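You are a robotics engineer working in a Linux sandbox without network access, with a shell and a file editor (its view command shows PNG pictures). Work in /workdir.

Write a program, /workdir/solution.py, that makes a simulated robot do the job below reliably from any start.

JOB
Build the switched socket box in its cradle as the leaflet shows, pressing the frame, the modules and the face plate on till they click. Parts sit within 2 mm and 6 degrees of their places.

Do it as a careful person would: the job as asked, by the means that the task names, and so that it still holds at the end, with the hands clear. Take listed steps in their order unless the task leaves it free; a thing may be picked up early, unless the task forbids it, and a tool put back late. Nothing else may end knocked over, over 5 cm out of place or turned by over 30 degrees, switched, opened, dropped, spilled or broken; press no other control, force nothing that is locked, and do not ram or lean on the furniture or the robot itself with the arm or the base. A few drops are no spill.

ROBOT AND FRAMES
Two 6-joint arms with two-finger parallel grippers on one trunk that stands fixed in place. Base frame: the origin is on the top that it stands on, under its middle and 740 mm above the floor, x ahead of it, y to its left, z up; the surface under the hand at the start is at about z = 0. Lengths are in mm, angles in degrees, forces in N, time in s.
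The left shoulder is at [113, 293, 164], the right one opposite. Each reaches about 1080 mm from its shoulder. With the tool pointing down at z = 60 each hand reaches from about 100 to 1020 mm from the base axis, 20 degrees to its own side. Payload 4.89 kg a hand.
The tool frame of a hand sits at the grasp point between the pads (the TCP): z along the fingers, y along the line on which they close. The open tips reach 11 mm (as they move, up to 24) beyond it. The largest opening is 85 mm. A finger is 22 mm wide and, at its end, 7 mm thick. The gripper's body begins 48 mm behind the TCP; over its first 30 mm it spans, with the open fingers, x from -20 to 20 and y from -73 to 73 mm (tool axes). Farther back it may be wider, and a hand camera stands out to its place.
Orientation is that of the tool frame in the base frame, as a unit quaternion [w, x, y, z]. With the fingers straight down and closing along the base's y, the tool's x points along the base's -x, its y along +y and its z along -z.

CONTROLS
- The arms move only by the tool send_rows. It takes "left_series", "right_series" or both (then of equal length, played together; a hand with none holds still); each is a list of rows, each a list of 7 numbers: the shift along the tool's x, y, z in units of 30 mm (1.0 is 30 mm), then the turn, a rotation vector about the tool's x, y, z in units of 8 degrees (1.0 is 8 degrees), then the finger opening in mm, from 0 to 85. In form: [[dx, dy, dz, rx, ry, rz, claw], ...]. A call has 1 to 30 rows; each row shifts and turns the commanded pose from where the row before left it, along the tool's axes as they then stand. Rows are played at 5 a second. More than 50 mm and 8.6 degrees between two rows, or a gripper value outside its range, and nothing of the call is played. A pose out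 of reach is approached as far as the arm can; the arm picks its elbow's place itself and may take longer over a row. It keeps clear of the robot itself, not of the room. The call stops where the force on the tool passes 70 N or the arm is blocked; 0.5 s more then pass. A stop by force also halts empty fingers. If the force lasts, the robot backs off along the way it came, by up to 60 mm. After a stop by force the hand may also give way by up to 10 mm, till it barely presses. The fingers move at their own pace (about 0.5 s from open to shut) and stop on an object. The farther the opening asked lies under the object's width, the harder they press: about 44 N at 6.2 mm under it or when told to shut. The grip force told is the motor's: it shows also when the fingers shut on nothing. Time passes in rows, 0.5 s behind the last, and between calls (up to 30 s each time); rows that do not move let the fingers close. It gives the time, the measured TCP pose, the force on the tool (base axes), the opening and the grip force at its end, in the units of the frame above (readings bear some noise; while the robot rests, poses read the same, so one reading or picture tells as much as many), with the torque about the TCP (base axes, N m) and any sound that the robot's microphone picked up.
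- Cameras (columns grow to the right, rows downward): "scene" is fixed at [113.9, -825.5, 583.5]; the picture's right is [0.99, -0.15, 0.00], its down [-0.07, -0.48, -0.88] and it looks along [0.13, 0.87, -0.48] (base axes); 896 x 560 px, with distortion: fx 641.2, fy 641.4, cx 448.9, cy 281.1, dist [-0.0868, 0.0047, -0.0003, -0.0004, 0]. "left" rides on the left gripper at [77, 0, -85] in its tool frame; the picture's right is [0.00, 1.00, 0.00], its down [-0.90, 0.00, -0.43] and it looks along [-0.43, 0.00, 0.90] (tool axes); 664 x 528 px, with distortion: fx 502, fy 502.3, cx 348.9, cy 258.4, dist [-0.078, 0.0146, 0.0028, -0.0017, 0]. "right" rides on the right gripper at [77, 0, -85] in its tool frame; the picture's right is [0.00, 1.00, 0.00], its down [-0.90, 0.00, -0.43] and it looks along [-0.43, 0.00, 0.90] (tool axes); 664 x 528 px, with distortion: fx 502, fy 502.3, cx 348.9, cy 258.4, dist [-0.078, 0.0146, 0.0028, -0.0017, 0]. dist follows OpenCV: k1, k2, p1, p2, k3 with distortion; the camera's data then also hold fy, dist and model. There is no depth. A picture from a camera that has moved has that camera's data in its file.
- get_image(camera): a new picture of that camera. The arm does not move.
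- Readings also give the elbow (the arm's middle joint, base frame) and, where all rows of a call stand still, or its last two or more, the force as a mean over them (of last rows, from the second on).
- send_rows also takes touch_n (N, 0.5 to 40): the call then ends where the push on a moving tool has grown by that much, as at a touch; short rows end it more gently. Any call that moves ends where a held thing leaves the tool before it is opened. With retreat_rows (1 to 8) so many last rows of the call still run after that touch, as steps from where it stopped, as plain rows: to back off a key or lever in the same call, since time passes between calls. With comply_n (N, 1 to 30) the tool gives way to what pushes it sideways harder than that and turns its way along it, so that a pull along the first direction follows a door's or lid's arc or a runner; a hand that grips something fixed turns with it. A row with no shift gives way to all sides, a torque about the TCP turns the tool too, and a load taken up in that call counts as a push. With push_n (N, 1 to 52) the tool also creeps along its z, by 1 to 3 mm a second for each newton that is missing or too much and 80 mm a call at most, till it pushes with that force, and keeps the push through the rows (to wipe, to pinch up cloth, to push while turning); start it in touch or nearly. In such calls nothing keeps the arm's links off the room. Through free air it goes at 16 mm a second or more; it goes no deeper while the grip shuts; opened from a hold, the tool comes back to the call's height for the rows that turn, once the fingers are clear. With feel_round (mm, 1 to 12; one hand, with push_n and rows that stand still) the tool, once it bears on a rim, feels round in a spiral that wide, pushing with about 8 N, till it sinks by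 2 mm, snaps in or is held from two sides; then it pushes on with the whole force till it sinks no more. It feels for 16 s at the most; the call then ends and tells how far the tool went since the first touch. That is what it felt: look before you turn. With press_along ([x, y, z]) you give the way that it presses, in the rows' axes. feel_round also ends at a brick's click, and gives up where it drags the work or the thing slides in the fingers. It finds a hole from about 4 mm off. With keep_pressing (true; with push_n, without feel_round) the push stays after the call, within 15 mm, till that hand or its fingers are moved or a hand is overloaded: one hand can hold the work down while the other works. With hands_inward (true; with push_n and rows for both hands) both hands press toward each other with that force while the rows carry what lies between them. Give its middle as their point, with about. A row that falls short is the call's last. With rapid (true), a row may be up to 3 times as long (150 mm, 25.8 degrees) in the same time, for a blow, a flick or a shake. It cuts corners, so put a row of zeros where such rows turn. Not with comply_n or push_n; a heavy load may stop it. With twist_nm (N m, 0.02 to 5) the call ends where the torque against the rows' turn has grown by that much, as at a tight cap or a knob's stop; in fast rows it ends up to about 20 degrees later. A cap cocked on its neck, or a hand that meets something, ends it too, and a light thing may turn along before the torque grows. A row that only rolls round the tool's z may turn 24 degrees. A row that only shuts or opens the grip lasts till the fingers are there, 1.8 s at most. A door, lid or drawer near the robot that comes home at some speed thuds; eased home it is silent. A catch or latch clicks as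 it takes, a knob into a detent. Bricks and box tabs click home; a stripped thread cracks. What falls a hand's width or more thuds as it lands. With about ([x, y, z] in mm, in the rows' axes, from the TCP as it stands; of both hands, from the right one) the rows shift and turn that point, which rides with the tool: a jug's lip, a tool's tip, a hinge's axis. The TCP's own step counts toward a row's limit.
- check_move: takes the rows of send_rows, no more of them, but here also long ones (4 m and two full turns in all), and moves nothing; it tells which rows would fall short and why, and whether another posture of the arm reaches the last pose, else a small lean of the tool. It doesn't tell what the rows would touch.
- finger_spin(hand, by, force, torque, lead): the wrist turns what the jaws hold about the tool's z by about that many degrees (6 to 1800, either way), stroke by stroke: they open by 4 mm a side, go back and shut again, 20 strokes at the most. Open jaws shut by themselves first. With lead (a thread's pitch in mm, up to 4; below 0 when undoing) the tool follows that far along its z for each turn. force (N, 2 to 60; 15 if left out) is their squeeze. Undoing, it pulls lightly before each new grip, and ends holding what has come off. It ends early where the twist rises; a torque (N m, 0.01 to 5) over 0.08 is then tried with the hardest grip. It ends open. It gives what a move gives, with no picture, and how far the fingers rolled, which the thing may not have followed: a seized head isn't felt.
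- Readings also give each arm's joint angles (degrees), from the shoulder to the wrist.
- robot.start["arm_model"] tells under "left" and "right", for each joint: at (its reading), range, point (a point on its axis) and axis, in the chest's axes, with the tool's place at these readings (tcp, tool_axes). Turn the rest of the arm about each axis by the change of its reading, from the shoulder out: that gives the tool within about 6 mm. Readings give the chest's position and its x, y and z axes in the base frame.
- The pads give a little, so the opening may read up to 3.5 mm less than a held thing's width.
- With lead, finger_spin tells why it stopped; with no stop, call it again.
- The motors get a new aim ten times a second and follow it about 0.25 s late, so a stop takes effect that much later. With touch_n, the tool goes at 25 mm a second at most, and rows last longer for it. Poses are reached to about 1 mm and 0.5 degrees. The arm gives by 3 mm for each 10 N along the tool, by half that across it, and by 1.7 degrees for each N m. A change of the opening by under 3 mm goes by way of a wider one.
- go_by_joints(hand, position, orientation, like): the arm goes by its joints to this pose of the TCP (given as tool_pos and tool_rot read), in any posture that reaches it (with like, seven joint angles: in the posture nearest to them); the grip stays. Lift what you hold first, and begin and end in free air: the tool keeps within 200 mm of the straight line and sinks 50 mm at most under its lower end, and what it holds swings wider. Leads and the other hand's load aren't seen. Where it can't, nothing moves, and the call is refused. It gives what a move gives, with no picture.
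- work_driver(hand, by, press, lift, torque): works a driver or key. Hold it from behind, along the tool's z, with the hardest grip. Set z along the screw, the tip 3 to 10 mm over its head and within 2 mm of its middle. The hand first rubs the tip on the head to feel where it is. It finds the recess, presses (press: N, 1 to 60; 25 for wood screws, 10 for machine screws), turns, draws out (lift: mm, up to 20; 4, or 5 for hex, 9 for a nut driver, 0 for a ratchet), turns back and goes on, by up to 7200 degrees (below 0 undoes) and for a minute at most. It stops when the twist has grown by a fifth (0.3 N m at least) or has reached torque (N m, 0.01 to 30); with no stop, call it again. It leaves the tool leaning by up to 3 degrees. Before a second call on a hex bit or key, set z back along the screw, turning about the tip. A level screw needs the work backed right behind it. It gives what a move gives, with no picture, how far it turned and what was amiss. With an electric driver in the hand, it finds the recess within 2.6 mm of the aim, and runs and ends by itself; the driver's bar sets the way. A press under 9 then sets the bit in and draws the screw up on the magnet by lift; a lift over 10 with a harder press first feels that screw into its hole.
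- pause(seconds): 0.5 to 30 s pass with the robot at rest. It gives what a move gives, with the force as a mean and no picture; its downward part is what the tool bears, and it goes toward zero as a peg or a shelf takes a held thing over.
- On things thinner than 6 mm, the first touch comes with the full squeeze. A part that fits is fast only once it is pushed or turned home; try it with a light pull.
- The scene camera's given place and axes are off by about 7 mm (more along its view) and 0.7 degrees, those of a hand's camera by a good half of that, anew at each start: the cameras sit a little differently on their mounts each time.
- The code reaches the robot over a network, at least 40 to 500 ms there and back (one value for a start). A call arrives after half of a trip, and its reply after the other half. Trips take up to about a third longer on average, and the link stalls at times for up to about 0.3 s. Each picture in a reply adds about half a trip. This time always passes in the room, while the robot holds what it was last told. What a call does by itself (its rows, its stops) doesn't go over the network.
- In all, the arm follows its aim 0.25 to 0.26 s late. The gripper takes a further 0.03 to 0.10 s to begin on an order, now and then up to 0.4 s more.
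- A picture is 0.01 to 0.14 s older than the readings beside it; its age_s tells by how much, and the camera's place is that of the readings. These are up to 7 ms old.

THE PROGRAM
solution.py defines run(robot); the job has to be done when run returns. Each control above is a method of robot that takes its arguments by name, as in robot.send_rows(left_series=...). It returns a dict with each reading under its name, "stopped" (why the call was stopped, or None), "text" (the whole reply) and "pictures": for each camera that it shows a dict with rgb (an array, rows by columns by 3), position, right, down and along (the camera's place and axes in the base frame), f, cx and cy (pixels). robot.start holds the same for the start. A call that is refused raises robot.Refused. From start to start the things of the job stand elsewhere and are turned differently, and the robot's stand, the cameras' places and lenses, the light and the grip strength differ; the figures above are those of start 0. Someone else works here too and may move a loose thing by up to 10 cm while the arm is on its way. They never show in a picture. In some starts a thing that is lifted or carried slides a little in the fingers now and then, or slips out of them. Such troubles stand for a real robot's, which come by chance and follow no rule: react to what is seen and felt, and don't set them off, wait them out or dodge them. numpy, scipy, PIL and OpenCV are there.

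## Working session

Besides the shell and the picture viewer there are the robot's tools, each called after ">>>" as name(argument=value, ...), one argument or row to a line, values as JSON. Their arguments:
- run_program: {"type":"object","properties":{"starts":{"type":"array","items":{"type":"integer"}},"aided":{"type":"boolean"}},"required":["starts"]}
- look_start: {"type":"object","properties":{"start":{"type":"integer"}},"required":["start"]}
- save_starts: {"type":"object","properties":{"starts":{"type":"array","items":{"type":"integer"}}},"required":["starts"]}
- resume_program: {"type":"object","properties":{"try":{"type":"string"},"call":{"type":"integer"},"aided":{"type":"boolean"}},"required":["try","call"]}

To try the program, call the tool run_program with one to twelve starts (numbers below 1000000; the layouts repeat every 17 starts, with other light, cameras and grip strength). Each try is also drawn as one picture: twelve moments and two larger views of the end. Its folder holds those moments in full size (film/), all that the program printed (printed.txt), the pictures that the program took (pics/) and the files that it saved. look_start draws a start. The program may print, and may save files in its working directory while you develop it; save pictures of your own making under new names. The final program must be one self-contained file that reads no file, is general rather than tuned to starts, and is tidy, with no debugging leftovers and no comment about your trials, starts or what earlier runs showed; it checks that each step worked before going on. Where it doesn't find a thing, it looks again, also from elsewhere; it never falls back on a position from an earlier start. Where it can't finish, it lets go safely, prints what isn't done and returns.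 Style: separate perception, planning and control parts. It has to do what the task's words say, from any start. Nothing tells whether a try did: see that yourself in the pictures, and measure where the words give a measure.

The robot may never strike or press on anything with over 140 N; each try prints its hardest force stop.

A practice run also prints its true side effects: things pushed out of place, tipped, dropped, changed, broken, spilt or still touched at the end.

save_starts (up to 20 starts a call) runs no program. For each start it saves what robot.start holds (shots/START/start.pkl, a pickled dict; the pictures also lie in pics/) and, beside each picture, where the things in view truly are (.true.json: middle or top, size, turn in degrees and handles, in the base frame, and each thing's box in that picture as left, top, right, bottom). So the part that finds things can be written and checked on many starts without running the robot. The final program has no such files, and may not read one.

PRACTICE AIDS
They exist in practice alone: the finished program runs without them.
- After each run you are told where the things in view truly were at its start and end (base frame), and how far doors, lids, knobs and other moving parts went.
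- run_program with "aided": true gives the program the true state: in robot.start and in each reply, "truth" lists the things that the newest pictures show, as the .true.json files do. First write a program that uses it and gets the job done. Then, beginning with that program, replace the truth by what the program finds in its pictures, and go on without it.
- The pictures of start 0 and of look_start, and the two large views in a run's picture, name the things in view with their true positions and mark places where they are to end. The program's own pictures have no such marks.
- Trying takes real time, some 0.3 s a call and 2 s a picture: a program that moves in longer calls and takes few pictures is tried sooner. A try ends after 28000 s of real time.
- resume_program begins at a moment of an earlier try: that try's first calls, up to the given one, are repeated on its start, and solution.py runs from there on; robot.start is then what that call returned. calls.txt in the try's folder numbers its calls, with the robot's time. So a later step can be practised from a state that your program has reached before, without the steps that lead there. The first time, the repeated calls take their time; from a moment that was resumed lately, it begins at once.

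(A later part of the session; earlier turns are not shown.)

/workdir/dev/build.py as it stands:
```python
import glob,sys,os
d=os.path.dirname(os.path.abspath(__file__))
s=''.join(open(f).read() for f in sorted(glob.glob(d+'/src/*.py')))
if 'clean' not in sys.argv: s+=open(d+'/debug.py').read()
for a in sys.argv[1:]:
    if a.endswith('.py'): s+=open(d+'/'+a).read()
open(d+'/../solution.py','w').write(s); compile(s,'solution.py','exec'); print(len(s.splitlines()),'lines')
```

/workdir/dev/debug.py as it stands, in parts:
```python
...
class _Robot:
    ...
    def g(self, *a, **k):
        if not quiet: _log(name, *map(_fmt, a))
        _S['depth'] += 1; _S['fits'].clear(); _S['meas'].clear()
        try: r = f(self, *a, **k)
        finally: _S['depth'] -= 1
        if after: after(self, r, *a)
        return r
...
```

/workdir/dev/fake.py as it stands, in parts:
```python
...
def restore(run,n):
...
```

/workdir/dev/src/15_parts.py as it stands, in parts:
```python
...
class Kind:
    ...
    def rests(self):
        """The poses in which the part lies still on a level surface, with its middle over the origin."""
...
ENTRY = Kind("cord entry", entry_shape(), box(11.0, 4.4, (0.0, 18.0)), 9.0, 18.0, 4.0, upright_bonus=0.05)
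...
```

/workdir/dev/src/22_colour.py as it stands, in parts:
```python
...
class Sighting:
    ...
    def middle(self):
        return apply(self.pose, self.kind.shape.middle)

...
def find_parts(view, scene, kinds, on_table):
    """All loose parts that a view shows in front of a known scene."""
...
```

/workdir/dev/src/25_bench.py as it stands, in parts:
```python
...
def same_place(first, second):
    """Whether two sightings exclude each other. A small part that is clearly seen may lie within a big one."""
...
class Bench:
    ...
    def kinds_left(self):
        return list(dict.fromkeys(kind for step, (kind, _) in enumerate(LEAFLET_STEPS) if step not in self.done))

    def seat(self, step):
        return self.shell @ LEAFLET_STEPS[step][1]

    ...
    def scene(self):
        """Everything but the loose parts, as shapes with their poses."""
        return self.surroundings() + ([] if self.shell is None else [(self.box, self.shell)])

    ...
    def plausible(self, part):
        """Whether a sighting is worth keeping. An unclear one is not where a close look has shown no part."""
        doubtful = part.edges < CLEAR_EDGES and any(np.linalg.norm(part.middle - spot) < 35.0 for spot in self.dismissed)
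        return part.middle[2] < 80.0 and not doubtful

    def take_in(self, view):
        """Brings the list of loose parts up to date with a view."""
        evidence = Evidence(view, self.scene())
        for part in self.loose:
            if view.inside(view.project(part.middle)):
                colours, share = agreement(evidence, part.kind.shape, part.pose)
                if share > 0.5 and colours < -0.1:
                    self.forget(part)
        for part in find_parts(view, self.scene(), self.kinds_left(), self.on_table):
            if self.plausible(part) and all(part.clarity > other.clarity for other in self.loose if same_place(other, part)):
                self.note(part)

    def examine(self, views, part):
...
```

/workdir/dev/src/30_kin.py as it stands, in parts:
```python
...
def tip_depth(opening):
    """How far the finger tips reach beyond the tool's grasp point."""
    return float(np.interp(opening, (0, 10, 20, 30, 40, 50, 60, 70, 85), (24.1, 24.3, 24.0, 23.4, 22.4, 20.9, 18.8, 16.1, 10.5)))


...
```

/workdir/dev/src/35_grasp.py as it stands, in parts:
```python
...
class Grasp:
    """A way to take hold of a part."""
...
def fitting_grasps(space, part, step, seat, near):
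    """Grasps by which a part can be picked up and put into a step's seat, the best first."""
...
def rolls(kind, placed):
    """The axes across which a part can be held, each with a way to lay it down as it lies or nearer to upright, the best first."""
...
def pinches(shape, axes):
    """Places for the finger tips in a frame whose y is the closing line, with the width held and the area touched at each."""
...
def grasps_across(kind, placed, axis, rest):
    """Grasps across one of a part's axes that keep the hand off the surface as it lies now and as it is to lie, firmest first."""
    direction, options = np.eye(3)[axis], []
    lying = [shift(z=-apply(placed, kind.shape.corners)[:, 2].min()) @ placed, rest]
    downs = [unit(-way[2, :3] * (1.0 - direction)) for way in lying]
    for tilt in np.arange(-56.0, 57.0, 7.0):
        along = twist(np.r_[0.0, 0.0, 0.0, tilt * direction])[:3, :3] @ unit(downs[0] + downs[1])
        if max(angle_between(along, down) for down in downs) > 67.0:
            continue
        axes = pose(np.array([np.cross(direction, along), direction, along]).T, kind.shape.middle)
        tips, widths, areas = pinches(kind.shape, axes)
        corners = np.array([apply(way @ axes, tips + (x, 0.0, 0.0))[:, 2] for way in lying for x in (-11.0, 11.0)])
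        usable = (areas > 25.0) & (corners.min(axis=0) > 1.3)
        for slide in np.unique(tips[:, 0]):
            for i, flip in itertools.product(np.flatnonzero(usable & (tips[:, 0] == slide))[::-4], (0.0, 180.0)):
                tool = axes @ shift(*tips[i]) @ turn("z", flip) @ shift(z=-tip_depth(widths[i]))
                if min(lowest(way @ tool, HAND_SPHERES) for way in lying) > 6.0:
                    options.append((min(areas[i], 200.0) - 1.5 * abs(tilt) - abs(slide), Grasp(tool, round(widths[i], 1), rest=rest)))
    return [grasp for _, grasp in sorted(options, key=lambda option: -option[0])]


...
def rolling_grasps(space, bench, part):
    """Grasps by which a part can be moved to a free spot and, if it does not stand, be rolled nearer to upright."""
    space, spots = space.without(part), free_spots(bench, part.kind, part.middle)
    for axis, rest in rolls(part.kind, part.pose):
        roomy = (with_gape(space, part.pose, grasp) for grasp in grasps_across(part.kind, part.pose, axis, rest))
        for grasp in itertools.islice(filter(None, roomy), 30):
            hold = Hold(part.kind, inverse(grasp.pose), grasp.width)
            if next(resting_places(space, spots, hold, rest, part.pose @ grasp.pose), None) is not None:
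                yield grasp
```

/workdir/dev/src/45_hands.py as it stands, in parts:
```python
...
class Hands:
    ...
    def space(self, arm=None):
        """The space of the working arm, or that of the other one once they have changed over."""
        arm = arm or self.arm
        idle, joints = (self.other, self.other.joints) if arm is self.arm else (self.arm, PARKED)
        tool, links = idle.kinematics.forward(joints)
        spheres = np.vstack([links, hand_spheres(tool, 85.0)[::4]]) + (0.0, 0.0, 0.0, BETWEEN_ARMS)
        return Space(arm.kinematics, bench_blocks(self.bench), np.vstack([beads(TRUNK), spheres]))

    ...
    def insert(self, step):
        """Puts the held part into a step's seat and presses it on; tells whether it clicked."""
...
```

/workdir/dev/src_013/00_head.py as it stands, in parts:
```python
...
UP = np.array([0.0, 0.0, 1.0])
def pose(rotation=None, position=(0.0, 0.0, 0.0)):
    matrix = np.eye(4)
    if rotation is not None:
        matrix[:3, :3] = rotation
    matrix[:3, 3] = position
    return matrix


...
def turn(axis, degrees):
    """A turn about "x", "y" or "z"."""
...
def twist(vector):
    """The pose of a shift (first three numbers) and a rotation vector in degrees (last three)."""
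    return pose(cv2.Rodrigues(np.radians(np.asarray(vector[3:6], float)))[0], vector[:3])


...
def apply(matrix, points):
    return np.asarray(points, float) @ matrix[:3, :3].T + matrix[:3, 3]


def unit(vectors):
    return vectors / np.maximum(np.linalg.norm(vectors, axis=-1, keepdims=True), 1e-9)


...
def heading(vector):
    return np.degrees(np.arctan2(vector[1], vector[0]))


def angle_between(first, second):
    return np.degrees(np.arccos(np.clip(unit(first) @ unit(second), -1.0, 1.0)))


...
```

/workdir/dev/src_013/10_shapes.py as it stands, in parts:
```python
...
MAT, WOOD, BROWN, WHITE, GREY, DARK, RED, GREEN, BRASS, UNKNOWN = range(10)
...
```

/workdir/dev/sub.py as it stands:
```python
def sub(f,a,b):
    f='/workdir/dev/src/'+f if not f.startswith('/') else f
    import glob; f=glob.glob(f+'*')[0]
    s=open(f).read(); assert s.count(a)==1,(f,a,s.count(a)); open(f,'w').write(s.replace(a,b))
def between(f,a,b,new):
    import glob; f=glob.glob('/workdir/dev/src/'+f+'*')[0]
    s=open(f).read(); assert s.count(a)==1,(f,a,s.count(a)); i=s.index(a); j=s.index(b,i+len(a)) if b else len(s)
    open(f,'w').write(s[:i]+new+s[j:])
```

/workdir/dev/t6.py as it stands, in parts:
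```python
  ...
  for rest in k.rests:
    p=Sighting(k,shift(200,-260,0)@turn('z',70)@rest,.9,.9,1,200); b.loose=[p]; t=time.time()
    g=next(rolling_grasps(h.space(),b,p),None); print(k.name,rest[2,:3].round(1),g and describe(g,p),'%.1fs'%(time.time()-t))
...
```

```bash
cd /workdir/dev; cat > /tmp/q.py <<'E'
import sys; sys.path.insert(0,'/workdir/dev')
from fake import *
k=ENTRY; placed=k.rests[2]
for axis,rest in rolls(k,placed)[:1]:
    print(axis,rest[2,:3])
    direction=np.eye(3)[axis]; lying=[placed,rest]; downs=[unit(-w[2,:3]*(1-direction)) for w in lying]
    for tilt in np.arange(-21,22,7.):
        along = twist(np.r_[0.0, 0.0, 0.0, tilt * direction])[:3, :3] @ unit(downs[0] + downs[1])
        axes = pose(np.array([np.cross(direction, along), direction, along]).T, k.shape.middle)
        tips, widths, areas = pinches(k.shape, axes)
        corners = np.array([apply(way @ axes, tips + (x, 0.0, 0.0))[:, 2] for way in lying for x in (-11.0, 11.0)])
        a=areas*(corners.min(0)>1.3); i=a.argmax(); print(tilt,round(angle_between(along,downs[0])),a[i],tips[i],widths[i],corners[:,i])
E
python3 /tmp/q.py; ./L 013_start103 200 232
```

```text
0 [0. 0. 1.]
-21.0 66 19.936000000000003 [-9.    0.   -0.63] 21.899999998 [22.73  2.63  1.34 10.28]
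-14.0 59 13.706000000000003 [-6.    0.   -3.52] 21.899999998 [20.59  1.73  3.16 14.49]
-7.0 52 12.46 [-6.    0.   -4.28] 21.899999998 [20.23  2.89  1.8  15.35]
0.0 45 11.214000000000002 [-3.    0.   -4.89] 21.899999998 [17.56  2.    2.46 18.02]
7.0 38 8.722000000000001 [ 0.    0.   -5.42] 21.899999998 [15.25  1.7   3.57 20.91]
14.0 31 13.706000000000003 [ 0.    0.   -3.88] 21.899999998 [13.19  1.86  1.47 20.33]
21.0 24 17.444000000000003 [ 3.    0.   -3.22] 21.899999998 [10.39  1.44  2.9  23.  ]
 202 360 shell V202 q0.70 P[234.5 23.9 9. ] h-90.3
 202 360 state 1 [V199 V202] SEATED <entry [205. 52. 30.] t2 c0.57 e0.77 s1.0> <entry [205. 52. 30.] t2 c0.57 e0.78 s1.0> [ 0.2 -0.3 0.1 1.6 -0. 0.4]
 202 360 fetch 2
 202 360 inspect <entry [159. 229. 4.] t90 c0.64 e0.77 s1.0>
 208 369 examined [V205 V208] <entry [159. 228. 5.] t90 c0.80 e0.49 s1.0 I>h-85.1 T[ 0.5 -0.4 0.6] yaw95 tilt90
 208 369 pick <entry [159. 228. 5.] t90 c0.80 e0.49 s1.0 I> G(w22 g36 [ 0. -22. 9.] rest[ 0. -1. 0.])
 211 380 part V211 True <entry [159. 228. 5.] t90 c0.66 e0.59 s1.0> h-85.3 T[ 0.3 -0.1 0.6] yaw95 tilt90
 217 389 hold V217 q0.49/0.68 in tool [-1.8 0. 22.5] pitch89.1 h-85.3 T[-1.7 -0.1 -1.7] yaw95 tilt90
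 217 389 picked True right 22.2
 217 389 lay_down P[ 0. -8.9 4.2] z[0. 1. 0.] h0.0
 220 394 hold V220 q0.70/0.69 in tool [-1.7 0. 22.5] pitch89.1 h-100.0 T[-1.5 0.2 -2. ] yaw80 tilt89
 222 398 ! row 6 (right) [] [225.5, 134.2, 34.6] [0.1, 0.9, 0.9] 22.2
 222 398 let_go 16.0
 224 402 inspect <entry [224. 134. 13.] t90 c0.50 e0.50 s1.0>
 230 408 examined [V227 V230] <entry [225. 134. 14.] t90 c0.70 e0.71 s1.0 I>h79.7 T[0.1 0.4 0.5] yaw80 tilt90
 230 408 pick <entry [225. 134. 14.] t90 c0.70 e0.71 s1.0 I> G(w22 g36 [ 0. -24. 23.] rest[0. 0. 1.])
```

```bash
cd /workdir/dev; ./L 013_start103 231 256; cat > /tmp/e5.py <<'E'
import sys; sys.path.insert(0,'/workdir/dev')
from sub import *
sub('35','(areas > 25.0)','(areas > 10.0)')
sub('35','''                    options.append((min(areas[i], 200.0) - 1.5 * abs(tilt) - abs(slide), Grasp(tool, round(widths[i], 1), rest=rest)))''',
'''                    merit = 50.0 * np.log(min(areas[i], 200.0)) - abs(tilt) - abs(slide)
                    options.append((merit, Grasp(tool, round(widths[i], 1), rest=rest)))''')
sub('35','filter(None, roomy), 30)','filter(None, roomy), 12)')
E
python3 /tmp/e5.py; sed -i 's/shift(200,-260,0)/shift(330,-280,0)/' t6.py; python3 t6.py | tail -n +7
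```

```text
 233 420 part V233 True <entry [225. 134. 13.] t90 c0.46 e0.93 s1.0> h79.7 T[ 0.5 0.2 -0.1] yaw80 tilt90
 238 428 hold V238 q0.81/0.81 in tool [-0.1 0. 28.7] pitch59.6 h79.6 T[ 0.9 -0.6 -0.2] yaw80 tilt90
 238 428 picked True right 22.1
 238 428 lay_down P[0. 0. 0.] h0.0
 242 440 hold V242 q0.94/0.95 in tool [-0.1 -0. 28.7] pitch59.6 h-120.0 T[ 0.5 -0.1 -0.4] yaw-120 tilt0
 244 445 ! row 6 (right) [] [202.8, 146.2, 31.5] [0.7, 0.7, 0.0] 22.1
 244 445 let_go 16.0
 246 448 inspect <entry [224. 134. 18.] t0 c0.50 e0.50 s1.0>
 252 458 examined [V249 V252] <entry [224. 134. 18.] t0 c0.50 e0.84 s1.0 I>h59.8 T[ 0.3 -0.1 -0.3] yaw-120 tilt0
 252 458 pick <entry [224. 134. 18.] t0 c0.50 e0.84 s1.0 I> G(w9 g23 [-0. 0. 33.])
 255 467 part V255 True <entry [224. 134. 18.] t0 c0.64 e0.79 s1.0> h59.9 T[ 0.3 0.1 -0.4] yaw-120 tilt0
terminal block [0. 0. 1.] w33.7 g48 tilt0 tip[0. 0. 2.] rest[0. 0. 1.] 0.5s
terminal block [ 0. -1.  0.] w13.9 g28 tilt0 tip[0.  5.2 7.6] rest[ 0. -1.  0.] 0.6s
terminal block [ 1. -0. -0.] w33.7 g48 tilt1 tip[-5.   0.   7.7] rest[ 1. -0. -0.] 0.4s
terminal block [ 0.  0. -1.] w33.7 g48 tilt45 tip[2.6 0.  5. ] rest[ 1. -0. -0.] 0.3s
cord entry [0. 0. 1.] w8.4 g22 tilt0 tip[0.  0.  1.8] rest[0. 0. 1.] 0.4s
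cord entry [-1.  0.  0.] w8.4 g22 tilt45 tip[-0.4  0.   9.3] rest[0. 0. 1.] 0.4s
cord entry [ 0. -1.  0.] w21.9 g36 tilt0 tip[0.  2.8 8.9] rest[ 0. -1.  0.] 0.3s
cord entry [ 0.  0. -1.] w8.4 g22 tilt45 tip[0.4 0.  8.5] rest[1. 0. 0.] 0.3s
switch [0. 0. 1.] w39.9 g54 tilt0 tip[0.  0.  7.9] rest[0. 0. 1.] 0.5s
switch [0.  1.  0.2] w21.2 g35 tilt41 tip[ 0.  -0.5 14.5] rest[0. 0. 1.] 0.4s
switch [-1.   0.   0.1] w39.9 g54 tilt42 tip[ 1.   0.  13.9] rest[0. 0. 1.] 0.5s
switch [ 0.  0. -1.] w34.4 g48 tilt48 tip[ 0.4  0.  10.7] rest[1.  0.  0.1] 0.4s
outlet [0. 0. 1.] w39.9 g54 tilt0 tip[0.  0.  5.1] rest[0. 0. 1.] 0.5s
outlet [0.  1.  0.2] w21.2 g35 tilt41 tip[ 0.   0.2 13.9] rest[0. 0. 1.] 0.5s
outlet [1.  0.  0.1] w34.4 g48 tilt0 tip[-7.   0.   3.8] rest[1.  0.  0.1] 0.6s
outlet [ 0.  0. -1.] w34.4 g48 tilt48 tip[0.5 0.  9.2] rest[1.  0.  0.1] 0.4s
frame [0. 0. 1.] w53.0 g67 tilt0 tip[3.  0.  1.8] rest[0. 0. 1.] 0.3s
frame [ 0.  0. -1.] w53.0 g67 tilt0 tip[-3.  0.  5.] rest[ 0.  0. -1.] 0.3s
face plate [0. 0. 1.] w60.0 g74 tilt0 tip[0. 0. 2.] rest[0. 0. 1.] 0.5s
face plate [ 0.  0. -1.] w60.0 g74 tilt0 tip[ 0.  0. 13.] rest[ 0.  0. -1.] 0.5s
[ 466.63 -234.14   10.35] 83.39337180882448
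right w34.4 g48 tilt0 tip[7.2 0.  5.1] rest[-1.   0.   0.1] 1.5s
left w34.4 g48 tilt0 tip[7.2 0.  5.1] rest[-1.   0.   0.1] 2.4s
```

```bash
cd /workdir/dev; cat > /tmp/e6.py <<'E'
import sys; sys.path.insert(0,'/workdir/dev')
from sub import *
between('35','        covered = (np.abs(points[face, 0]','    tips[:, 1] =','''        inside = np.minimum(11.0 - np.abs(points[face, 0] - tips[:, :1]), tips[:, 2:] - points[face, 2])
        heights = np.where(inside > -2.0, sign * points[face, 1], -100.0)
        reaches.append(heights.max(axis=1))
        worth = np.where(materials[face] == RED, -1000.0, sign * areas[face])
        touched.append(((inside > 0.0) & (heights > reaches[-1][:, None] - 0.4)) @ worth)
''')
E
python3 /tmp/e6.py; grep -h "144\. *-33" ../runs/013_start108/log.txt | head -3; cat > /tmp/q.py <<'E'
import sys; sys.path.insert(0,'/workdir/dev')
from fake import *
def describe(g,p): 
    t=p.pose@g.pose; return 'w%.1f g%.0f tilt%.0f tip%s rest%s'%(g.width,g.gape,angle_between(t[:3,2],-UP),apply(g.pose,(0,0,tip_depth(g.width))).round(1),g.rest[2,:3].round(1))
r,j,R=restore('013_start108',292);h=j.hands;b=j.bench
for p in b.loose:
    if np.linalg.norm(p.middle[:2]-(144,-339))<20:
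      print(p.middle,heading(p.pose[:3,0]))
      for yaw in (0,45,90,135):
        t=time.time(); p.pose=p.pose@turn('z',45*(yaw>0))
        for arm in (h.arm,h.other): g=next(rolling_grasps(h.space(arm),b,p),None); print(yaw,arm.side,next(fitting_grasps(h.space(arm),p,4,b.seat(4),arm.tool),None) is not None,g and describe(g,p),'%.1fs'%(time.time()-t))
E
python3 /tmp/q.py
```

```text
[ 134.75 -341.53    8.88] 108.98712458240858
0 right False w8.4 g15 tilt49 tip[ 8.5  0.  12.4] rest[0. 0. 1.] 1.5s
0 left False w8.4 g22 tilt35 tip[14.   0.   7.9] rest[0. 0. 1.] 3.4s
45 right False w21.9 g36 tilt42 tip[0.  4.2 8.7] rest[0. 0. 1.] 1.9s
45 left False w21.9 g36 tilt42 tip[0.  4.2 8.7] rest[0. 0. 1.] 5.3s
90 right False w8.4 g15 tilt42 tip[-0.4  0.   9.3] rest[0. 0. 1.] 1.3s
90 left False w8.4 g22 tilt28 tip[-2.5  0.   7.3] rest[0. 0. 1.] 2.9s
135 right False w8.4 g22 tilt42 tip[3.9 0.  9.1] rest[0. 0. 1.] 1.2s
135 left False w8.4 g22 tilt28 tip[1.1 0.  6.9] rest[0. 0. 1.] 2.6s
```

```bash
cd /workdir/dev; sed -i "s/      print(p.middle,heading(p.pose\[:3,0\]))/      print(p.edges,p.colours,p.share); p.kind=SWITCH; p.pose=shift(144,-339,0)/" /tmp/q.py; python3 /tmp/q.py; grep -h "red switch" ../runs/013_start108/*.txt | head -3 | cut -c1-300; python3 build.py
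```

```text
0.40523228600274935 0.5186973601463704 0.5410526315789473
0 right False w39.9 g54 tilt49 tip[ 8.1  0.  18.1] rest[0. 0. 1.] 1.7s
0 left False w39.9 g47 tilt42 tip[ 3.9  0.  14.9] rest[0. 0. 1.] 4.2s
45 right False w39.9 g54 tilt35 tip[-5.9  0.  11.8] rest[0. 0. 1.] 1.2s
45 left False w39.9 g54 tilt28 tip[-5.4  0.  11.3] rest[0. 0. 1.] 2.6s
90 right False w39.9 g47 tilt42 tip[ 3.7  0.  19.1] rest[0. 0. 1.] 1.5s
90 left False w39.9 g47 tilt28 tip[ 5.5  0.  19. ] rest[0. 0. 1.] 3.9s
135 right False w21.2 g35 tilt35 tip[ 0.   0.9 13.8] rest[0. 0. 1.] 1.9s
135 left False w21.2 g35 tilt28 tip[ 0.   1.1 13. ] rest[0. 0. 1.] 6.5s
2152 lines
```

```bash
cd /workdir/dev; cat > /tmp/e7.py <<'E'
import sys; sys.path.insert(0,'/workdir/dev')
from sub import *
sub('25','''        for part in find_parts(view, self.scene(), self.kinds_left(), self.on_table):
            if self.plausible(part) and all(part.clarity > other.clarity for other in self.loose if same_place(other, part)):
''','''        for part in find_parts(view, self.scene(), self.kinds_left(), self.on_table):
            rivals = [other for other in self.loose if same_place(other, part) and other.kind in self.kinds_left()]
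            if self.plausible(part) and all(part.clarity > other.clarity for other in rivals):
''')
E
python3 /tmp/e7.py; python3 build.py
```

```text
2153 lines
```

>>> run_program(
  starts=[103,106,108,112,113,109,110,114,115,116,119,122],
  aided=true,
)

```text
start 103: the program ran to its end; ended at 896 s after 475 calls; force stops 0; side effects: none; picture: runs/017_start103/film.png
truly, at the start (base frame, mm): green terminal block middle [281.0, 332.0, 8.0], turned -19.0 degrees; black cord entry middle [289.0, -41.0, 18.0], turned -141.0 degrees; grey mounting frame middle [305.0, 215.0, 23.0], turned -90.0 degrees; outlet module middle [379.0, 73.0, 23.0], turned 68.0 degrees; red switch module middle [384.0, -294.0, 15.0], turned 93.0 degrees; red switch module middle [194.0, -322.0, 15.0], turned -151.0 degrees; outlet module middle [368.0, -36.0, 23.0], turned -177.0 degrees; face plate middle [343.0, -173.0, 17.0], turned -68.0 degrees; socket leaflet middle [537.0, -38.0, 133.0], turned -90.0 degrees; blue lead plug middle [493.0, -430.0, 8.0], turned 179.0 degrees; blue connector middle [490.0, -470.0, 7.0], turned 180.0 degrees; green lead plug middle [473.0, -510.0, 8.0], turned 180.0 degrees; blue lead middle [337.0, -450.0, 3.0]; green connector middle [470.0, -550.0, 7.0], turned 169.0 degrees; red connector middle [490.0, 480.0, 7.0], turned -179.0 degrees; socket work board middle [280.0, 25.0, 10.0], turned -90.0 degrees
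truly, at the end (base frame, mm): black cord entry middle [206.0, -4.0, 30.0], turned -90.0 degrees; black cord entry middle [207.0, 53.0, 30.0], turned 90.0 degrees; grey mounting frame middle [236.0, 25.0, 43.0], turned -90.0 degrees; outlet module middle [236.0, -8.0, 42.0], turned -90.0 degrees; red switch module middle [236.0, 36.0, 43.0], turned -90.0 degrees; red switch module middle [235.0, 14.0, 43.0], turned 90.0 degrees; outlet module middle [236.0, 58.0, 42.0], turned -90.0 degrees; face plate middle [236.0, 25.0, 47.0], turned -90.0 degrees; socket back shell middle [236.0, 25.0, 27.0], turned -90.0 degrees; socket work board middle [280.0, 25.0, 10.0], turned -90.0 degrees; folded blue t-shirt middle [57.0, -720.0, 31.0], turned -89.0 degrees; socket leaflet middle [537.0, -38.0, 133.0], turned -90.0 degrees
Setback: the outlet has slipped out of the fingers.
The socket box is built.

start 106: the program ran to its end; ended at 630 s after 391 calls; force stops 0; side effects: none; picture: runs/017_start106/film.png
truly, at the start (base frame, mm): green terminal block middle [131.0, -157.0, 8.0], turned -93.0 degrees; black cord entry middle [308.0, 348.0, 9.0], turned 134.0 degrees; black cord entry middle [187.0, -45.0, 9.0], turned -67.0 degrees; grey mounting frame middle [355.0, 215.0, 23.0], turned -90.0 degrees; outlet module middle [119.0, 90.0, 14.0], turned 27.0 degrees; red switch module middle [468.0, 52.0, 10.0], turned -52.0 degrees; red switch module middle [426.0, 9.0, 24.0], turned 178.0 degrees; outlet module middle [360.0, 55.0, 23.0], turned -74.0 degrees; face plate middle [383.0, -136.0, 17.0], turned 45.0 degrees; socket leaflet middle [605.0, 7.0, 133.0], turned -90.0 degrees; blue lead plug middle [543.0, -430.0, 8.0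], turned 179.0 degrees; blue connector middle [540.0, -470.0, 7.0], turned 180.0 degrees; socket work board middle [330.0, 25.0, 10.0], turned -90.0 degrees; blue lead middle [387.0, -450.0, 3.0]; green lead plug middle [523.0, -510.0, 8.0], turned 180.0 degrees; socket back shell middle [285.0, 25.0, 27.0], turned -90.0 degrees
truly, at the end (base frame, mm): black cord entry middle [256.0, -2.0, 30.0], turned -90.0 degrees; black cord entry middle [256.0, 54.0, 30.0], turned -90.0 degrees; grey mounting frame middle [285.0, 26.0, 43.0], turned -90.0 degrees; outlet module middle [285.0, -7.0, 42.0], turned -90.0 degrees; red switch module middle [285.0, 15.0, 43.0], turned 90.0 degrees; red switch module middle [285.0, 37.0, 43.0], turned -90.0 degrees; outlet module middle [285.0, 59.0, 42.0], turned -90.0 degrees; face plate middle [285.0, 26.0, 47.0], turned 90.0 degrees; socket back shell middle [285.0, 26.0, 27.0], turned -90.0 degrees; socket work board middle [330.0, 25.0, 10.0], turned -90.0 degrees
Setback: the terminal block is not in its place.
The socket box is built.

start 108: the program ran to its end; ended at 713 s after 486 calls; force stops 0; side effects: none; picture: runs/017_start108/film.png
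truly, at the start (base frame, mm): green terminal block middle [412.0, 64.0, 17.0], turned -35.0 degrees; black cord entry middle [389.0, -225.0, 18.0], turned 46.0 degrees; black cord entry middle [337.0, -205.0, 18.0], turned 179.0 degrees; grey mounting frame middle [355.0, 65.0, 23.0], turned -90.0 degrees; outlet module middle [278.0, 22.0, 23.0], turned 17.0 degrees; red switch module middle [144.0, -339.0, 15.0], turned -144.0 degrees; red switch module middle [466.0, -234.0, 10.0], turned 159.0 degrees; outlet module middle [202.0, -307.0, 14.0], turned -87.0 degrees; face plate middle [380.0, -419.0, 15.0], turned 73.0 degrees; socket leaflet middle [593.0, -59.0, 133.0], turned -92.0 degrees; blue lead plug middle [543.0, -580.0, 8.0], turned 179.0 degrees; blue connector middle [540.0, -620.0, 7.0], turned 180.0 degrees; blue lead middle [387.0, -600.0, 3.0]; socket work board middle [330.0, -125.0, 10.0], turned -90.0 degrees; green lead plug middle [523.0, -660.0, 8.0], turned 180.0 degrees; red connector middle [540.0, 330.0, 7.0], turned -179.0 degrees
truly, at the end (base frame, mm): black cord entry middle [257.0, -153.0, 30.0], turned -89.0 degrees; black cord entry middle [256.0, -97.0, 30.0], turned -90.0 degrees; grey mounting frame middle [285.0, -125.0, 43.0], turned -90.0 degrees; outlet module middle [285.0, -158.0, 42.0], turned -90.0 degrees; red switch module middle [285.0, -136.0, 43.0], turned -90.0 degrees; red switch module middle [286.0, -114.0, 43.0], turned 90.0 degrees; outlet module middle [286.0, -92.0, 42.0], turned 90.0 degrees; face plate middle [285.0, -125.0, 47.0], turned -90.0 degrees; folded blue t-shirt middle [107.0, -870.0, 31.0], turned -89.0 degrees; socket back shell middle [285.0, -125.0, 27.0], turned -90.0 degrees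; folded blue t-shirt middle [110.0, -866.0, 10.0], turned -91.0 degrees; socket work board middle [330.0, -125.0, 10.0], turned -90.0 degrees
Setback: there is no place to lay the switch.
The socket box is built.

start 112: the program ran to its end; ended at 2098 s after 1229 calls; force stops 0; side effects: none; picture: runs/017_start112/film.png
truly, at the start (base frame, mm): green terminal block middle [354.0, 94.0, 7.0], turned -110.0 degrees; black cord entry middle [21.0, -112.0, 9.0], turned 152.0 degrees; black cord entry middle [122.0, 305.0, 9.0], turned -123.0 degrees; grey mounting frame middle [255.0, 165.0, 23.0], turned -90.0 degrees; outlet module middle [1.0, -220.0, 14.0], turned 94.0 degrees; red switch module middle [131.0, 94.0, 24.0], turned -161.0 degrees; red switch module middle [296.0, 19.0, 24.0], turned 170.0 degrees; outlet module middle [327.0, -162.0, 23.0], turned 89.0 degrees; face plate middle [299.0, -243.0, 17.0], turned 28.0 degrees; socket leaflet middle [511.0, -18.0, 133.0], turned -91.0 degrees; blue lead plug middle [443.0, -480.0, 8.0], turned 179.0 degrees; red connector middle [440.0, 430.0, 7.0], turned -179.0 degrees; blue connector middle [440.0, -520.0, 7.0], turned 180.0 degrees; red lead plug middle [443.0, 470.0, 8.0], turned -178.0 degrees; green lead plug middle [423.0, -560.0, 8.0], turned 180.0 degrees; socket work board middle [230.0, -25.0, 10.0], turned -90.0 degrees
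truly, at the end (base frame, mm): green terminal block middle [260.0, -31.0, 17.0], turned 29.0 degrees; black cord entry middle [21.0, -112.0, 9.0], turned 152.0 degrees; black cord entry middle [122.0, 305.0, 9.0], turned -123.0 degrees; grey mounting frame middle [255.0, 165.0, 23.0], turned -90.0 degrees; outlet module middle [1.0, -220.0, 14.0], turned 94.0 degrees; red switch module middle [131.0, 94.0, 24.0], turned -161.0 degrees; red switch module middle [296.0, 19.0, 24.0], turned 170.0 degrees; outlet module middle [327.0, -162.0, 23.0], turned 89.0 degrees; face plate middle [299.0, -243.0, 17.0], turned 28.0 degrees; socket back shell middle [185.0, -25.0, 27.0], turned -90.0 degrees; socket work board middle [230.0, -25.0, 10.0], turned -90.0 degrees; socket leaflet middle [511.0, -18.0, 133.0], turned -91.0 degrees
Setback: the terminal block does not come to stand upright.
Setback: the terminal block does not come to stand upright.
Setback: the terminal block does not come to stand upright.
Setback: the terminal block does not come to stand upright.
Setback: the terminal block does not come to stand upright.
Setback: the terminal block does not come to stand upright.
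Setback: the terminal block does not come to stand upright.
Setback: the terminal block does not come to stand upright.
Setback: the terminal block does not come to stand upright.
Setback: the terminal block does not come to stand upright.
Setback: the terminal block has slipped out of the fingers.
Setback: the terminal block does not come to stand upright.
Not fitted: terminal block, cord entry, cord entry, frame, switch, switch, outlet, outlet, face plate.

start 113: the program ran to its end; ended at 573 s after 349 calls; force stops 0; side effects: none; picture: runs/017_start113/film.png
truly, at the start (base frame, mm): green terminal block middle [394.0, 13.0, 13.0], turned -130.0 degrees; black cord entry middle [143.0, 53.0, 9.0], turned -144.0 degrees; black cord entry middle [320.0, 20.0, 18.0], turned 109.0 degrees; grey mounting frame middle [305.0, 215.0, 23.0], turned -90.0 degrees; outlet module middle [139.0, -86.0, 10.0], turned -14.0 degrees; red switch module middle [373.0, 79.0, 24.0], turned -103.0 degrees; red switch module middle [270.0, -275.0, 15.0], turned 91.0 degrees; outlet module middle [300.0, 91.0, 23.0], turned -14.0 degrees; face plate middle [337.0, -131.0, 17.0], turned 78.0 degrees; socket leaflet middle [552.0, -41.0, 133.0], turned -86.0 degrees; blue lead plug middle [493.0, -430.0, 8.0], turned 179.0 degrees; blue connector middle [490.0, -470.0, 7.0], turned 180.0 degrees; green lead plug middle [473.0, -510.0, 8.0], turned 180.0 degrees; green connector middle [470.0, -550.0, 7.0], turned 169.0 degrees; black lead plug middle [533.0, -615.0, 8.0], turned 180.0 degrees; black connector middle [530.0, -655.0, 7.0], turned 169.0 degrees
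truly, at the end (base frame, mm): black cord entry middle [206.0, -2.0, 30.0], turned -90.0 degrees; black cord entry middle [206.0, 54.0, 30.0], turned 90.0 degrees; grey mounting frame middle [235.0, 26.0, 43.0], turned -90.0 degrees; outlet module middle [235.0, -7.0, 42.0], turned -90.0 degrees; red switch module middle [235.0, 37.0, 43.0], turned -90.0 degrees; red switch module middle [235.0, 15.0, 43.0], turned -90.0 degrees; outlet module middle [235.0, 59.0, 42.0], turned 90.0 degrees; face plate middle [235.0, 26.0, 47.0], turned 90.0 degrees; socket back shell middle [235.0, 26.0, 27.0], turned -90.0 degrees; socket work board middle [280.0, 25.0, 10.0], turned -90.0 degrees; socket leaflet middle [552.0, -41.0, 133.0], turned -86.0 degrees
The socket box is built.

start 109: the program ran to its end; ended at 437 s after 322 calls; force stops 0; side effects: none; picture: runs/017_start109/film.png
truly, at the start (base frame, mm): green terminal block middle [207.0, 17.0, 8.0], turned -79.0 degrees; black cord entry middle [126.0, 213.0, 9.0], turned 101.0 degrees; black cord entry middle [152.0, 172.0, 9.0], turned -133.0 degrees; grey mounting frame middle [355.0, 265.0, 23.0], turned -90.0 degrees; outlet module middle [425.0, -134.0, 23.0], turned -179.0 degrees; red switch module middle [304.0, -201.0, 24.0], turned 166.0 degrees; red switch module middle [431.0, -25.0, 24.0], turned 179.0 degrees; outlet module middle [132.0, -103.0, 14.0], turned 139.0 degrees; face plate middle [410.0, 66.0, 17.0], turned -34.0 degrees; socket leaflet middle [609.0, 86.0, 133.0], turned -92.0 degrees; blue lead plug middle [543.0, -380.0, 8.0], turned 179.0 degrees; blue connector middle [540.0, -420.0, 7.0], turned 180.0 degrees; red connector middle [540.0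, 530.0, 7.0], turned -179.0 degrees; blue lead middle [387.0, -400.0, 3.0]; green lead plug middle [523.0, -460.0, 8.0], turned 180.0 degrees; red lead plug middle [543.0, 570.0, 8.0], turned -178.0 degrees
truly, at the end (base frame, mm): black cord entry middle [256.0, 48.0, 30.0], turned -90.0 degrees; black cord entry middle [256.0, 104.0, 30.0], turned -89.0 degrees; outlet module middle [285.0, 109.0, 42.0], turned -90.0 degrees; red switch module middle [285.0, 87.0, 43.0], turned 90.0 degrees; red switch module middle [285.0, 64.0, 43.0], turned 90.0 degrees; outlet module middle [286.0, 42.0, 42.0], turned 90.0 degrees; face plate middle [285.0, 75.0, 47.0], turned -90.0 degrees; socket back shell middle [285.0, 75.0, 27.0], turned -90.0 degrees; socket work board middle [330.0, 75.0, 10.0], turned -90.0 degrees; blue lead middle [387.0, -400.0, 3.0]
Setback: the outlet no longer lies where it was seen.
The socket box is built.

start 110: the program ran to its end; ended at 571 s after 327 calls; force stops 0; side effects: none; picture: runs/017_start110/film.png
truly, at the start (base frame, mm): green terminal block middle [449.0, 60.0, 8.0], turned -92.0 degrees; grey mounting frame middle [355.0, 165.0, 23.0], turned -90.0 degrees; outlet module middle [465.0, -6.0, 14.0], turned -96.0 degrees; red switch module middle [393.0, 26.0, 24.0], turned 134.0 degrees; red switch module middle [348.0, -343.0, 15.0], turned -135.0 degrees; outlet module middle [422.0, -240.0, 23.0], turned -150.0 degrees; face plate middle [420.0, -139.0, 17.0], turned -16.0 degrees; socket leaflet middle [618.0, -3.0, 133.0], turned -90.0 degrees; blue lead plug middle [543.0, -480.0, 8.0], turned 179.0 degrees; blue connector middle [540.0, -520.0, 7.0], turned 180.0 degrees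; green lead plug middle [523.0, -560.0, 8.0], turned 180.0 degrees; green connector middle [520.0, -600.0, 7.0], turned 169.0 degrees; blue lead middle [387.0, -500.0, 3.0]; black lead plug middle [583.0, -665.0, 8.0], turned 180.0 degrees; green lead middle [367.0, -580.0, 3.0]; black connector middle [580.0, -705.0, 7.0], turned 169.0 degrees
truly, at the end (base frame, mm): black cord entry middle [256.0, -52.0, 30.0], turned -91.0 degrees; black cord entry middle [256.0, 4.0, 30.0], turned -90.0 degrees; grey mounting frame middle [285.0, -24.0, 43.0], turned -90.0 degrees; outlet module middle [285.0, 9.0, 42.0], turned -90.0 degrees; red switch module middle [285.0, -13.0, 43.0], turned -90.0 degrees; red switch module middle [285.0, -35.0, 43.0], turned 90.0 degrees; outlet module middle [285.0, -57.0, 42.0], turned 90.0 degrees; face plate middle [285.0, -24.0, 47.0], turned 90.0 degrees; socket back shell middle [285.0, -24.0, 27.0], turned -90.0 degrees; socket work board middle [329.0, -24.0, 10.0], turned -90.0 degrees
Setback: the face plate has slipped out of the fingers.
The socket box is built.

start 114: the program ran to its end; ended at 985 s after 588 calls; force stops 0; side effects: none; picture: runs/017_start114/film.png
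truly, at the start (base frame, mm): green terminal block middle [136.0, -18.0, 8.0], turned 122.0 degrees; black cord entry middle [363.0, 46.0, 18.0], turned 94.0 degrees; black cord entry middle [292.0, 193.0, 18.0], turned -11.0 degrees; grey mounting frame middle [305.0, 115.0, 23.0], turned -90.0 degrees; outlet module middle [225.0, 19.0, 23.0], turned -142.0 degrees; red switch module middle [142.0, -241.0, 10.0], turned 179.0 degrees; red switch module middle [312.0, -97.0, 24.0], turned 119.0 degrees; outlet module middle [419.0, -65.0, 10.0], turned 25.0 degrees; face plate middle [290.0, -322.0, 17.0], turned 93.0 degrees; socket leaflet middle [555.0, -83.0, 133.0], turned -94.0 degrees; blue lead plug middle [493.0, -530.0, 8.0], turned 179.0 degrees; red connector middle [490.0, 380.0, 7.0], turned -179.0 degrees; red lead plug middle [493.0, 420.0, 8.0], turned -178.0 degrees; green connector middle [470.0, -650.0, 7.0], turned 169.0 degrees; socket work board middle [280.0, -75.0, 10.0], turned -90.0 degrees; black lead plug middle [533.0, -715.0, 8.0], turned 180.0 degrees
truly, at the end (base frame, mm): black cord entry middle [206.0, -47.0, 30.0], turned 90.0 degrees; black cord entry middle [207.0, -103.0, 30.0], turned -90.0 degrees; grey mounting frame middle [235.0, -75.0, 43.0], turned -90.0 degrees; outlet module middle [236.0, -108.0, 42.0], turned 90.0 degrees; red switch module middle [236.0, -86.0, 43.0], turned -90.0 degrees; red switch module middle [236.0, -63.0, 43.0], turned -90.0 degrees; outlet module middle [236.0, -41.0, 42.0], turned -90.0 degrees; face plate middle [235.0, -75.0, 47.0], turned 90.0 degrees; socket back shell middle [235.0, -75.0, 27.0], turned -90.0 degrees; socket work board middle [280.0, -75.0, 10.0], turned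 -90.0 degrees; folded blue t-shirt middle [57.0, -820.0, 31.0], turned -89.0 degrees; folded blue t-shirt middle [60.0, -816.0, 10.0], turned -91.0 degrees
Setback: the outlet has slipped out of the fingers.
Setback: the outlet no longer lies where it was seen.
Setback: the outlet has slipped out of the fingers.
Setback: the outlet no longer lies where it was seen.
The socket box is built.

start 115: the program ran to its end; ended at 513 s after 332 calls; force stops 0; side effects: none; picture: runs/017_start115/film.png
truly, at the start (base frame, mm): green terminal block middle [369.0, 4.0, 17.0], turned -103.0 degrees; black cord entry middle [306.0, 235.0, 9.0], turned -17.0 degrees; black cord entry middle [184.0, -53.0, 9.0], turned 153.0 degrees; grey mounting frame middle [355.0, 115.0, 23.0], turned -90.0 degrees; outlet module middle [430.0, -296.0, 23.0], turned 123.0 degrees; red switch module middle [174.0, -291.0, 15.0], turned -75.0 degrees; red switch module middle [318.0, -393.0, 15.0], turned 134.0 degrees; outlet module middle [111.0, -107.0, 14.0], turned 53.0 degrees; face plate middle [393.0, -153.0, 17.0], turned 102.0 degrees; socket leaflet middle [607.0, -41.0, 133.0], turned -89.0 degrees; blue lead plug middle [543.0, -530.0, 8.0], turned 179.0 degrees; blue connector middle [540.0, -570.0, 7.0], turned 180.0 degrees; green lead plug middle [523.0, -610.0, 8.0], turned 180.0 degrees; green connector middle [520.0, -650.0, 7.0], turned 169.0 degrees; socket work board middle [330.0, -75.0, 10.0], turned -90.0 degrees; black lead plug middle [584.0, -715.0, 8.0], turned 180.0 degrees
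truly, at the end (base frame, mm): black cord entry middle [256.0, -47.0, 30.0], turned -90.0 degrees; black cord entry middle [256.0, -103.0, 30.0], turned -89.0 degrees; grey mounting frame middle [285.0, -75.0, 43.0], turned -90.0 degrees; outlet module middle [286.0, -108.0, 42.0], turned 90.0 degrees; red switch module middle [286.0, -86.0, 43.0], turned -90.0 degrees; red switch module middle [286.0, -64.0, 43.0], turned 90.0 degrees; outlet module middle [286.0, -42.0, 42.0], turned 90.0 degrees; face plate middle [285.0, -75.0, 47.0], turned 90.0 degrees; socket back shell middle [285.0, -75.0, 27.0], turned -90.0 degrees; socket work board middle [330.0, -75.0, 10.0], turned -90.0 degrees; folded blue t-shirt middle [107.0, -820.0, 31.0], turned -89.0 degrees; folded blue t-shirt middle [110.0, -816.0, 10.0], turned -91.0 degrees
The socket box is built.

start 116: the program ran to its end; ended at 394 s after 154 calls; force stops 0; side effects: none; picture: runs/017_start116/film.png
truly, at the start (base frame, mm): green terminal block middle [324.0, -218.0, 17.0], turned -11.0 degrees; black cord entry middle [193.0, 250.0, 9.0], turned -139.0 degrees; black cord entry middle [205.0, 336.0, 9.0], turned -7.0 degrees; grey mounting frame middle [355.0, 165.0, 23.0], turned -90.0 degrees; outlet module middle [206.0, -320.0, 14.0], turned 138.0 degrees; red switch module middle [197.0, -190.0, 15.0], turned -134.0 degrees; red switch module middle [374.0, -153.0, 24.0], turned -88.0 degrees; outlet module middle [313.0, -293.0, 23.0], turned 132.0 degrees; face plate middle [386.0, -298.0, 17.0], turned 90.0 degrees; socket leaflet middle [607.0, -66.0, 133.0], turned -94.0 degrees; socket work board middle [330.0, -25.0, 10.0], turned -90.0 degrees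; socket back shell middle [285.0, -25.0, 27.0], turned -90.0 degrees; blue lead plug middle [543.0, -480.0, 8.0], turned 179.0 degrees; blue lead middle [387.0, -500.0, 3.0]; blue connector middle [540.0, -520.0, 7.0], turned 180.0 degrees; green lead plug middle [523.0, -560.0, 8.0], turned 180.0 degrees
truly, at the end (base frame, mm): green terminal block middle [288.0, -25.0, 20.0], turned 91.0 degrees; black cord entry middle [257.0, 2.0, 30.0], turned -90.0 degrees; grey mounting frame middle [355.0, 165.0, 23.0], turned -90.0 degrees; outlet module middle [206.0, -320.0, 14.0], turned 138.0 degrees; red switch module middle [197.0, -190.0, 15.0], turned -134.0 degrees; red switch module middle [374.0, -153.0, 24.0], turned -88.0 degrees; outlet module middle [313.0, -293.0, 23.0], turned 132.0 degrees; face plate middle [386.0, -298.0, 17.0], turned 90.0 degrees; socket back shell middle [285.0, -25.0, 27.0], turned -90.0 degrees; socket work board middle [330.0, -25.0, 10.0], turned -90.0 degrees
Setback: there is no way to the box with the cord entry.
Setback: there is no place to lay the cord entry.
Setback: there is no place to lay the cord entry.
Setback: there is no place to lay the cord entry.
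Setback: there is no place to lay the cord entry.
Setback: there is no place to lay the cord entry.
Setback: there is no place to lay the cord entry.
Setback: there is no place to lay the cord entry.
Setback: there is no place to lay the cord entry.
Setback: there is no place to lay the cord entry.
Setback: there is no place to lay the cord entry.
Setback: there is no place to lay the cord entry.
Not fitted: cord entry, frame, switch, switch, outlet, outlet, face plate.

start 119: the program ran to its end; ended at 625 s after 399 calls; force stops 0; side effects: none; picture: runs/017_start119/film.png
truly, at the start (base frame, mm): green terminal block middle [108.0, 264.0, 8.0], turned -95.0 degrees; black cord entry middle [322.0, 173.0, 18.0], turned -129.0 degrees; black cord entry middle [453.0, 136.0, 9.0], turned -30.0 degrees; grey mounting frame middle [355.0, 265.0, 23.0], turned -90.0 degrees; outlet module middle [141.0, 143.0, 14.0], turned -153.0 degrees; red switch module middle [359.0, -88.0, 24.0], turned -9.0 degrees; outlet module middle [424.0, -44.0, 23.0], turned 52.0 degrees; face plate middle [313.0, -287.0, 8.0], turned 7.0 degrees; socket leaflet middle [600.0, 70.0, 133.0], turned -86.0 degrees; red connector middle [540.0, 530.0, 7.0], turned -179.0 degrees; red lead plug middle [543.0, 570.0, 8.0], turned -178.0 degrees; yellow connector middle [520.0, 605.0, 7.0], turned 172.0 degrees; red lead middle [387.0, 551.0, 3.0]; yellow lead plug middle [523.0, 645.0, 8.0], turned 180.0 degrees; yellow lead middle [367.0, 625.0, 3.0]; socket work board middle [330.0, 75.0, 10.0], turned -90.0 degrees
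truly, at the end (base frame, mm): black cord entry middle [256.0, 48.0, 30.0], turned 90.0 degrees; black cord entry middle [256.0, 104.0, 30.0], turned 90.0 degrees; outlet module middle [285.0, 109.0, 42.0], turned -90.0 degrees; red switch module middle [285.0, 87.0, 43.0], turned 90.0 degrees; red switch module middle [285.0, 64.0, 43.0], turned -90.0 degrees; outlet module middle [285.0, 43.0, 42.0], turned 90.0 degrees; face plate middle [285.0, 76.0, 47.0], turned 90.0 degrees; socket back shell middle [285.0, 76.0, 27.0], turned -90.0 degrees; socket work board middle [330.0, 75.0, 10.0], turned -90.0 degrees; blue lead middle [387.0, -400.0, 3.0]
Setback: the fingers did not close on the switch.
Setback: the switch has slipped out of the fingers.
The socket box is built.

start 122: the program ran to its end; ended at 579 s after 368 calls; force stops 0; side effects: none; picture: runs/017_start122/film.png
truly, at the start (base frame, mm): green terminal block middle [191.0, -159.0, 8.0], turned 47.0 degrees; black cord entry middle [359.0, -37.0, 18.0], turned -82.0 degrees; black cord entry middle [191.0, 94.0, 9.0], turned -73.0 degrees; grey mounting frame middle [355.0, 115.0, 23.0], turned -90.0 degrees; outlet module middle [207.0, -320.0, 14.0], turned 5.0 degrees; red switch module middle [423.0, -50.0, 24.0], turned 121.0 degrees; red switch module middle [325.0, -169.0, 24.0], turned -163.0 degrees; outlet module middle [432.0, -161.0, 23.0], turned 48.0 degrees; face plate middle [415.0, -262.0, 17.0], turned 92.0 degrees; green lead plug middle [523.0, -610.0, 8.0], turned 180.0 degrees; blue connector middle [540.0, -570.0, 7.0], turned 180.0 degrees; blue lead middle [387.0, -550.0, 3.0]; green connector middle [520.0, -650.0, 7.0], turned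 169.0 degrees; blue lead plug middle [543.0, -530.0, 8.0], turned 179.0 degrees; green lead middle [367.0, -630.0, 3.0]; socket leaflet middle [595.0, -42.0, 133.0], turned -89.0 degrees
truly, at the end (base frame, mm): black cord entry middle [257.0, -46.0, 30.0], turned -90.0 degrees; black cord entry middle [257.0, -102.0, 30.0], turned -90.0 degrees; grey mounting frame middle [286.0, -75.0, 43.0], turned -90.0 degrees; outlet module middle [285.0, -108.0, 42.0], turned 89.0 degrees; red switch module middle [286.0, -63.0, 43.0], turned -90.0 degrees; red switch module middle [286.0, -86.0, 43.0], turned 90.0 degrees; outlet module middle [286.0, -42.0, 42.0], turned 90.0 degrees; face plate middle [286.0, -75.0, 47.0], turned 90.0 degrees; socket back shell middle [286.0, -75.0, 27.0], turned -90.0 degrees; socket work board middle [330.0, -75.0, 10.0], turned -90.0 degrees; folded blue t-shirt middle [107.0, -820.0, 31.0], turned -89.0 degrees; folded blue t-shirt middle [110.0, -816.0, 10.0], turned -91.0 degrees
The socket box is built.
```

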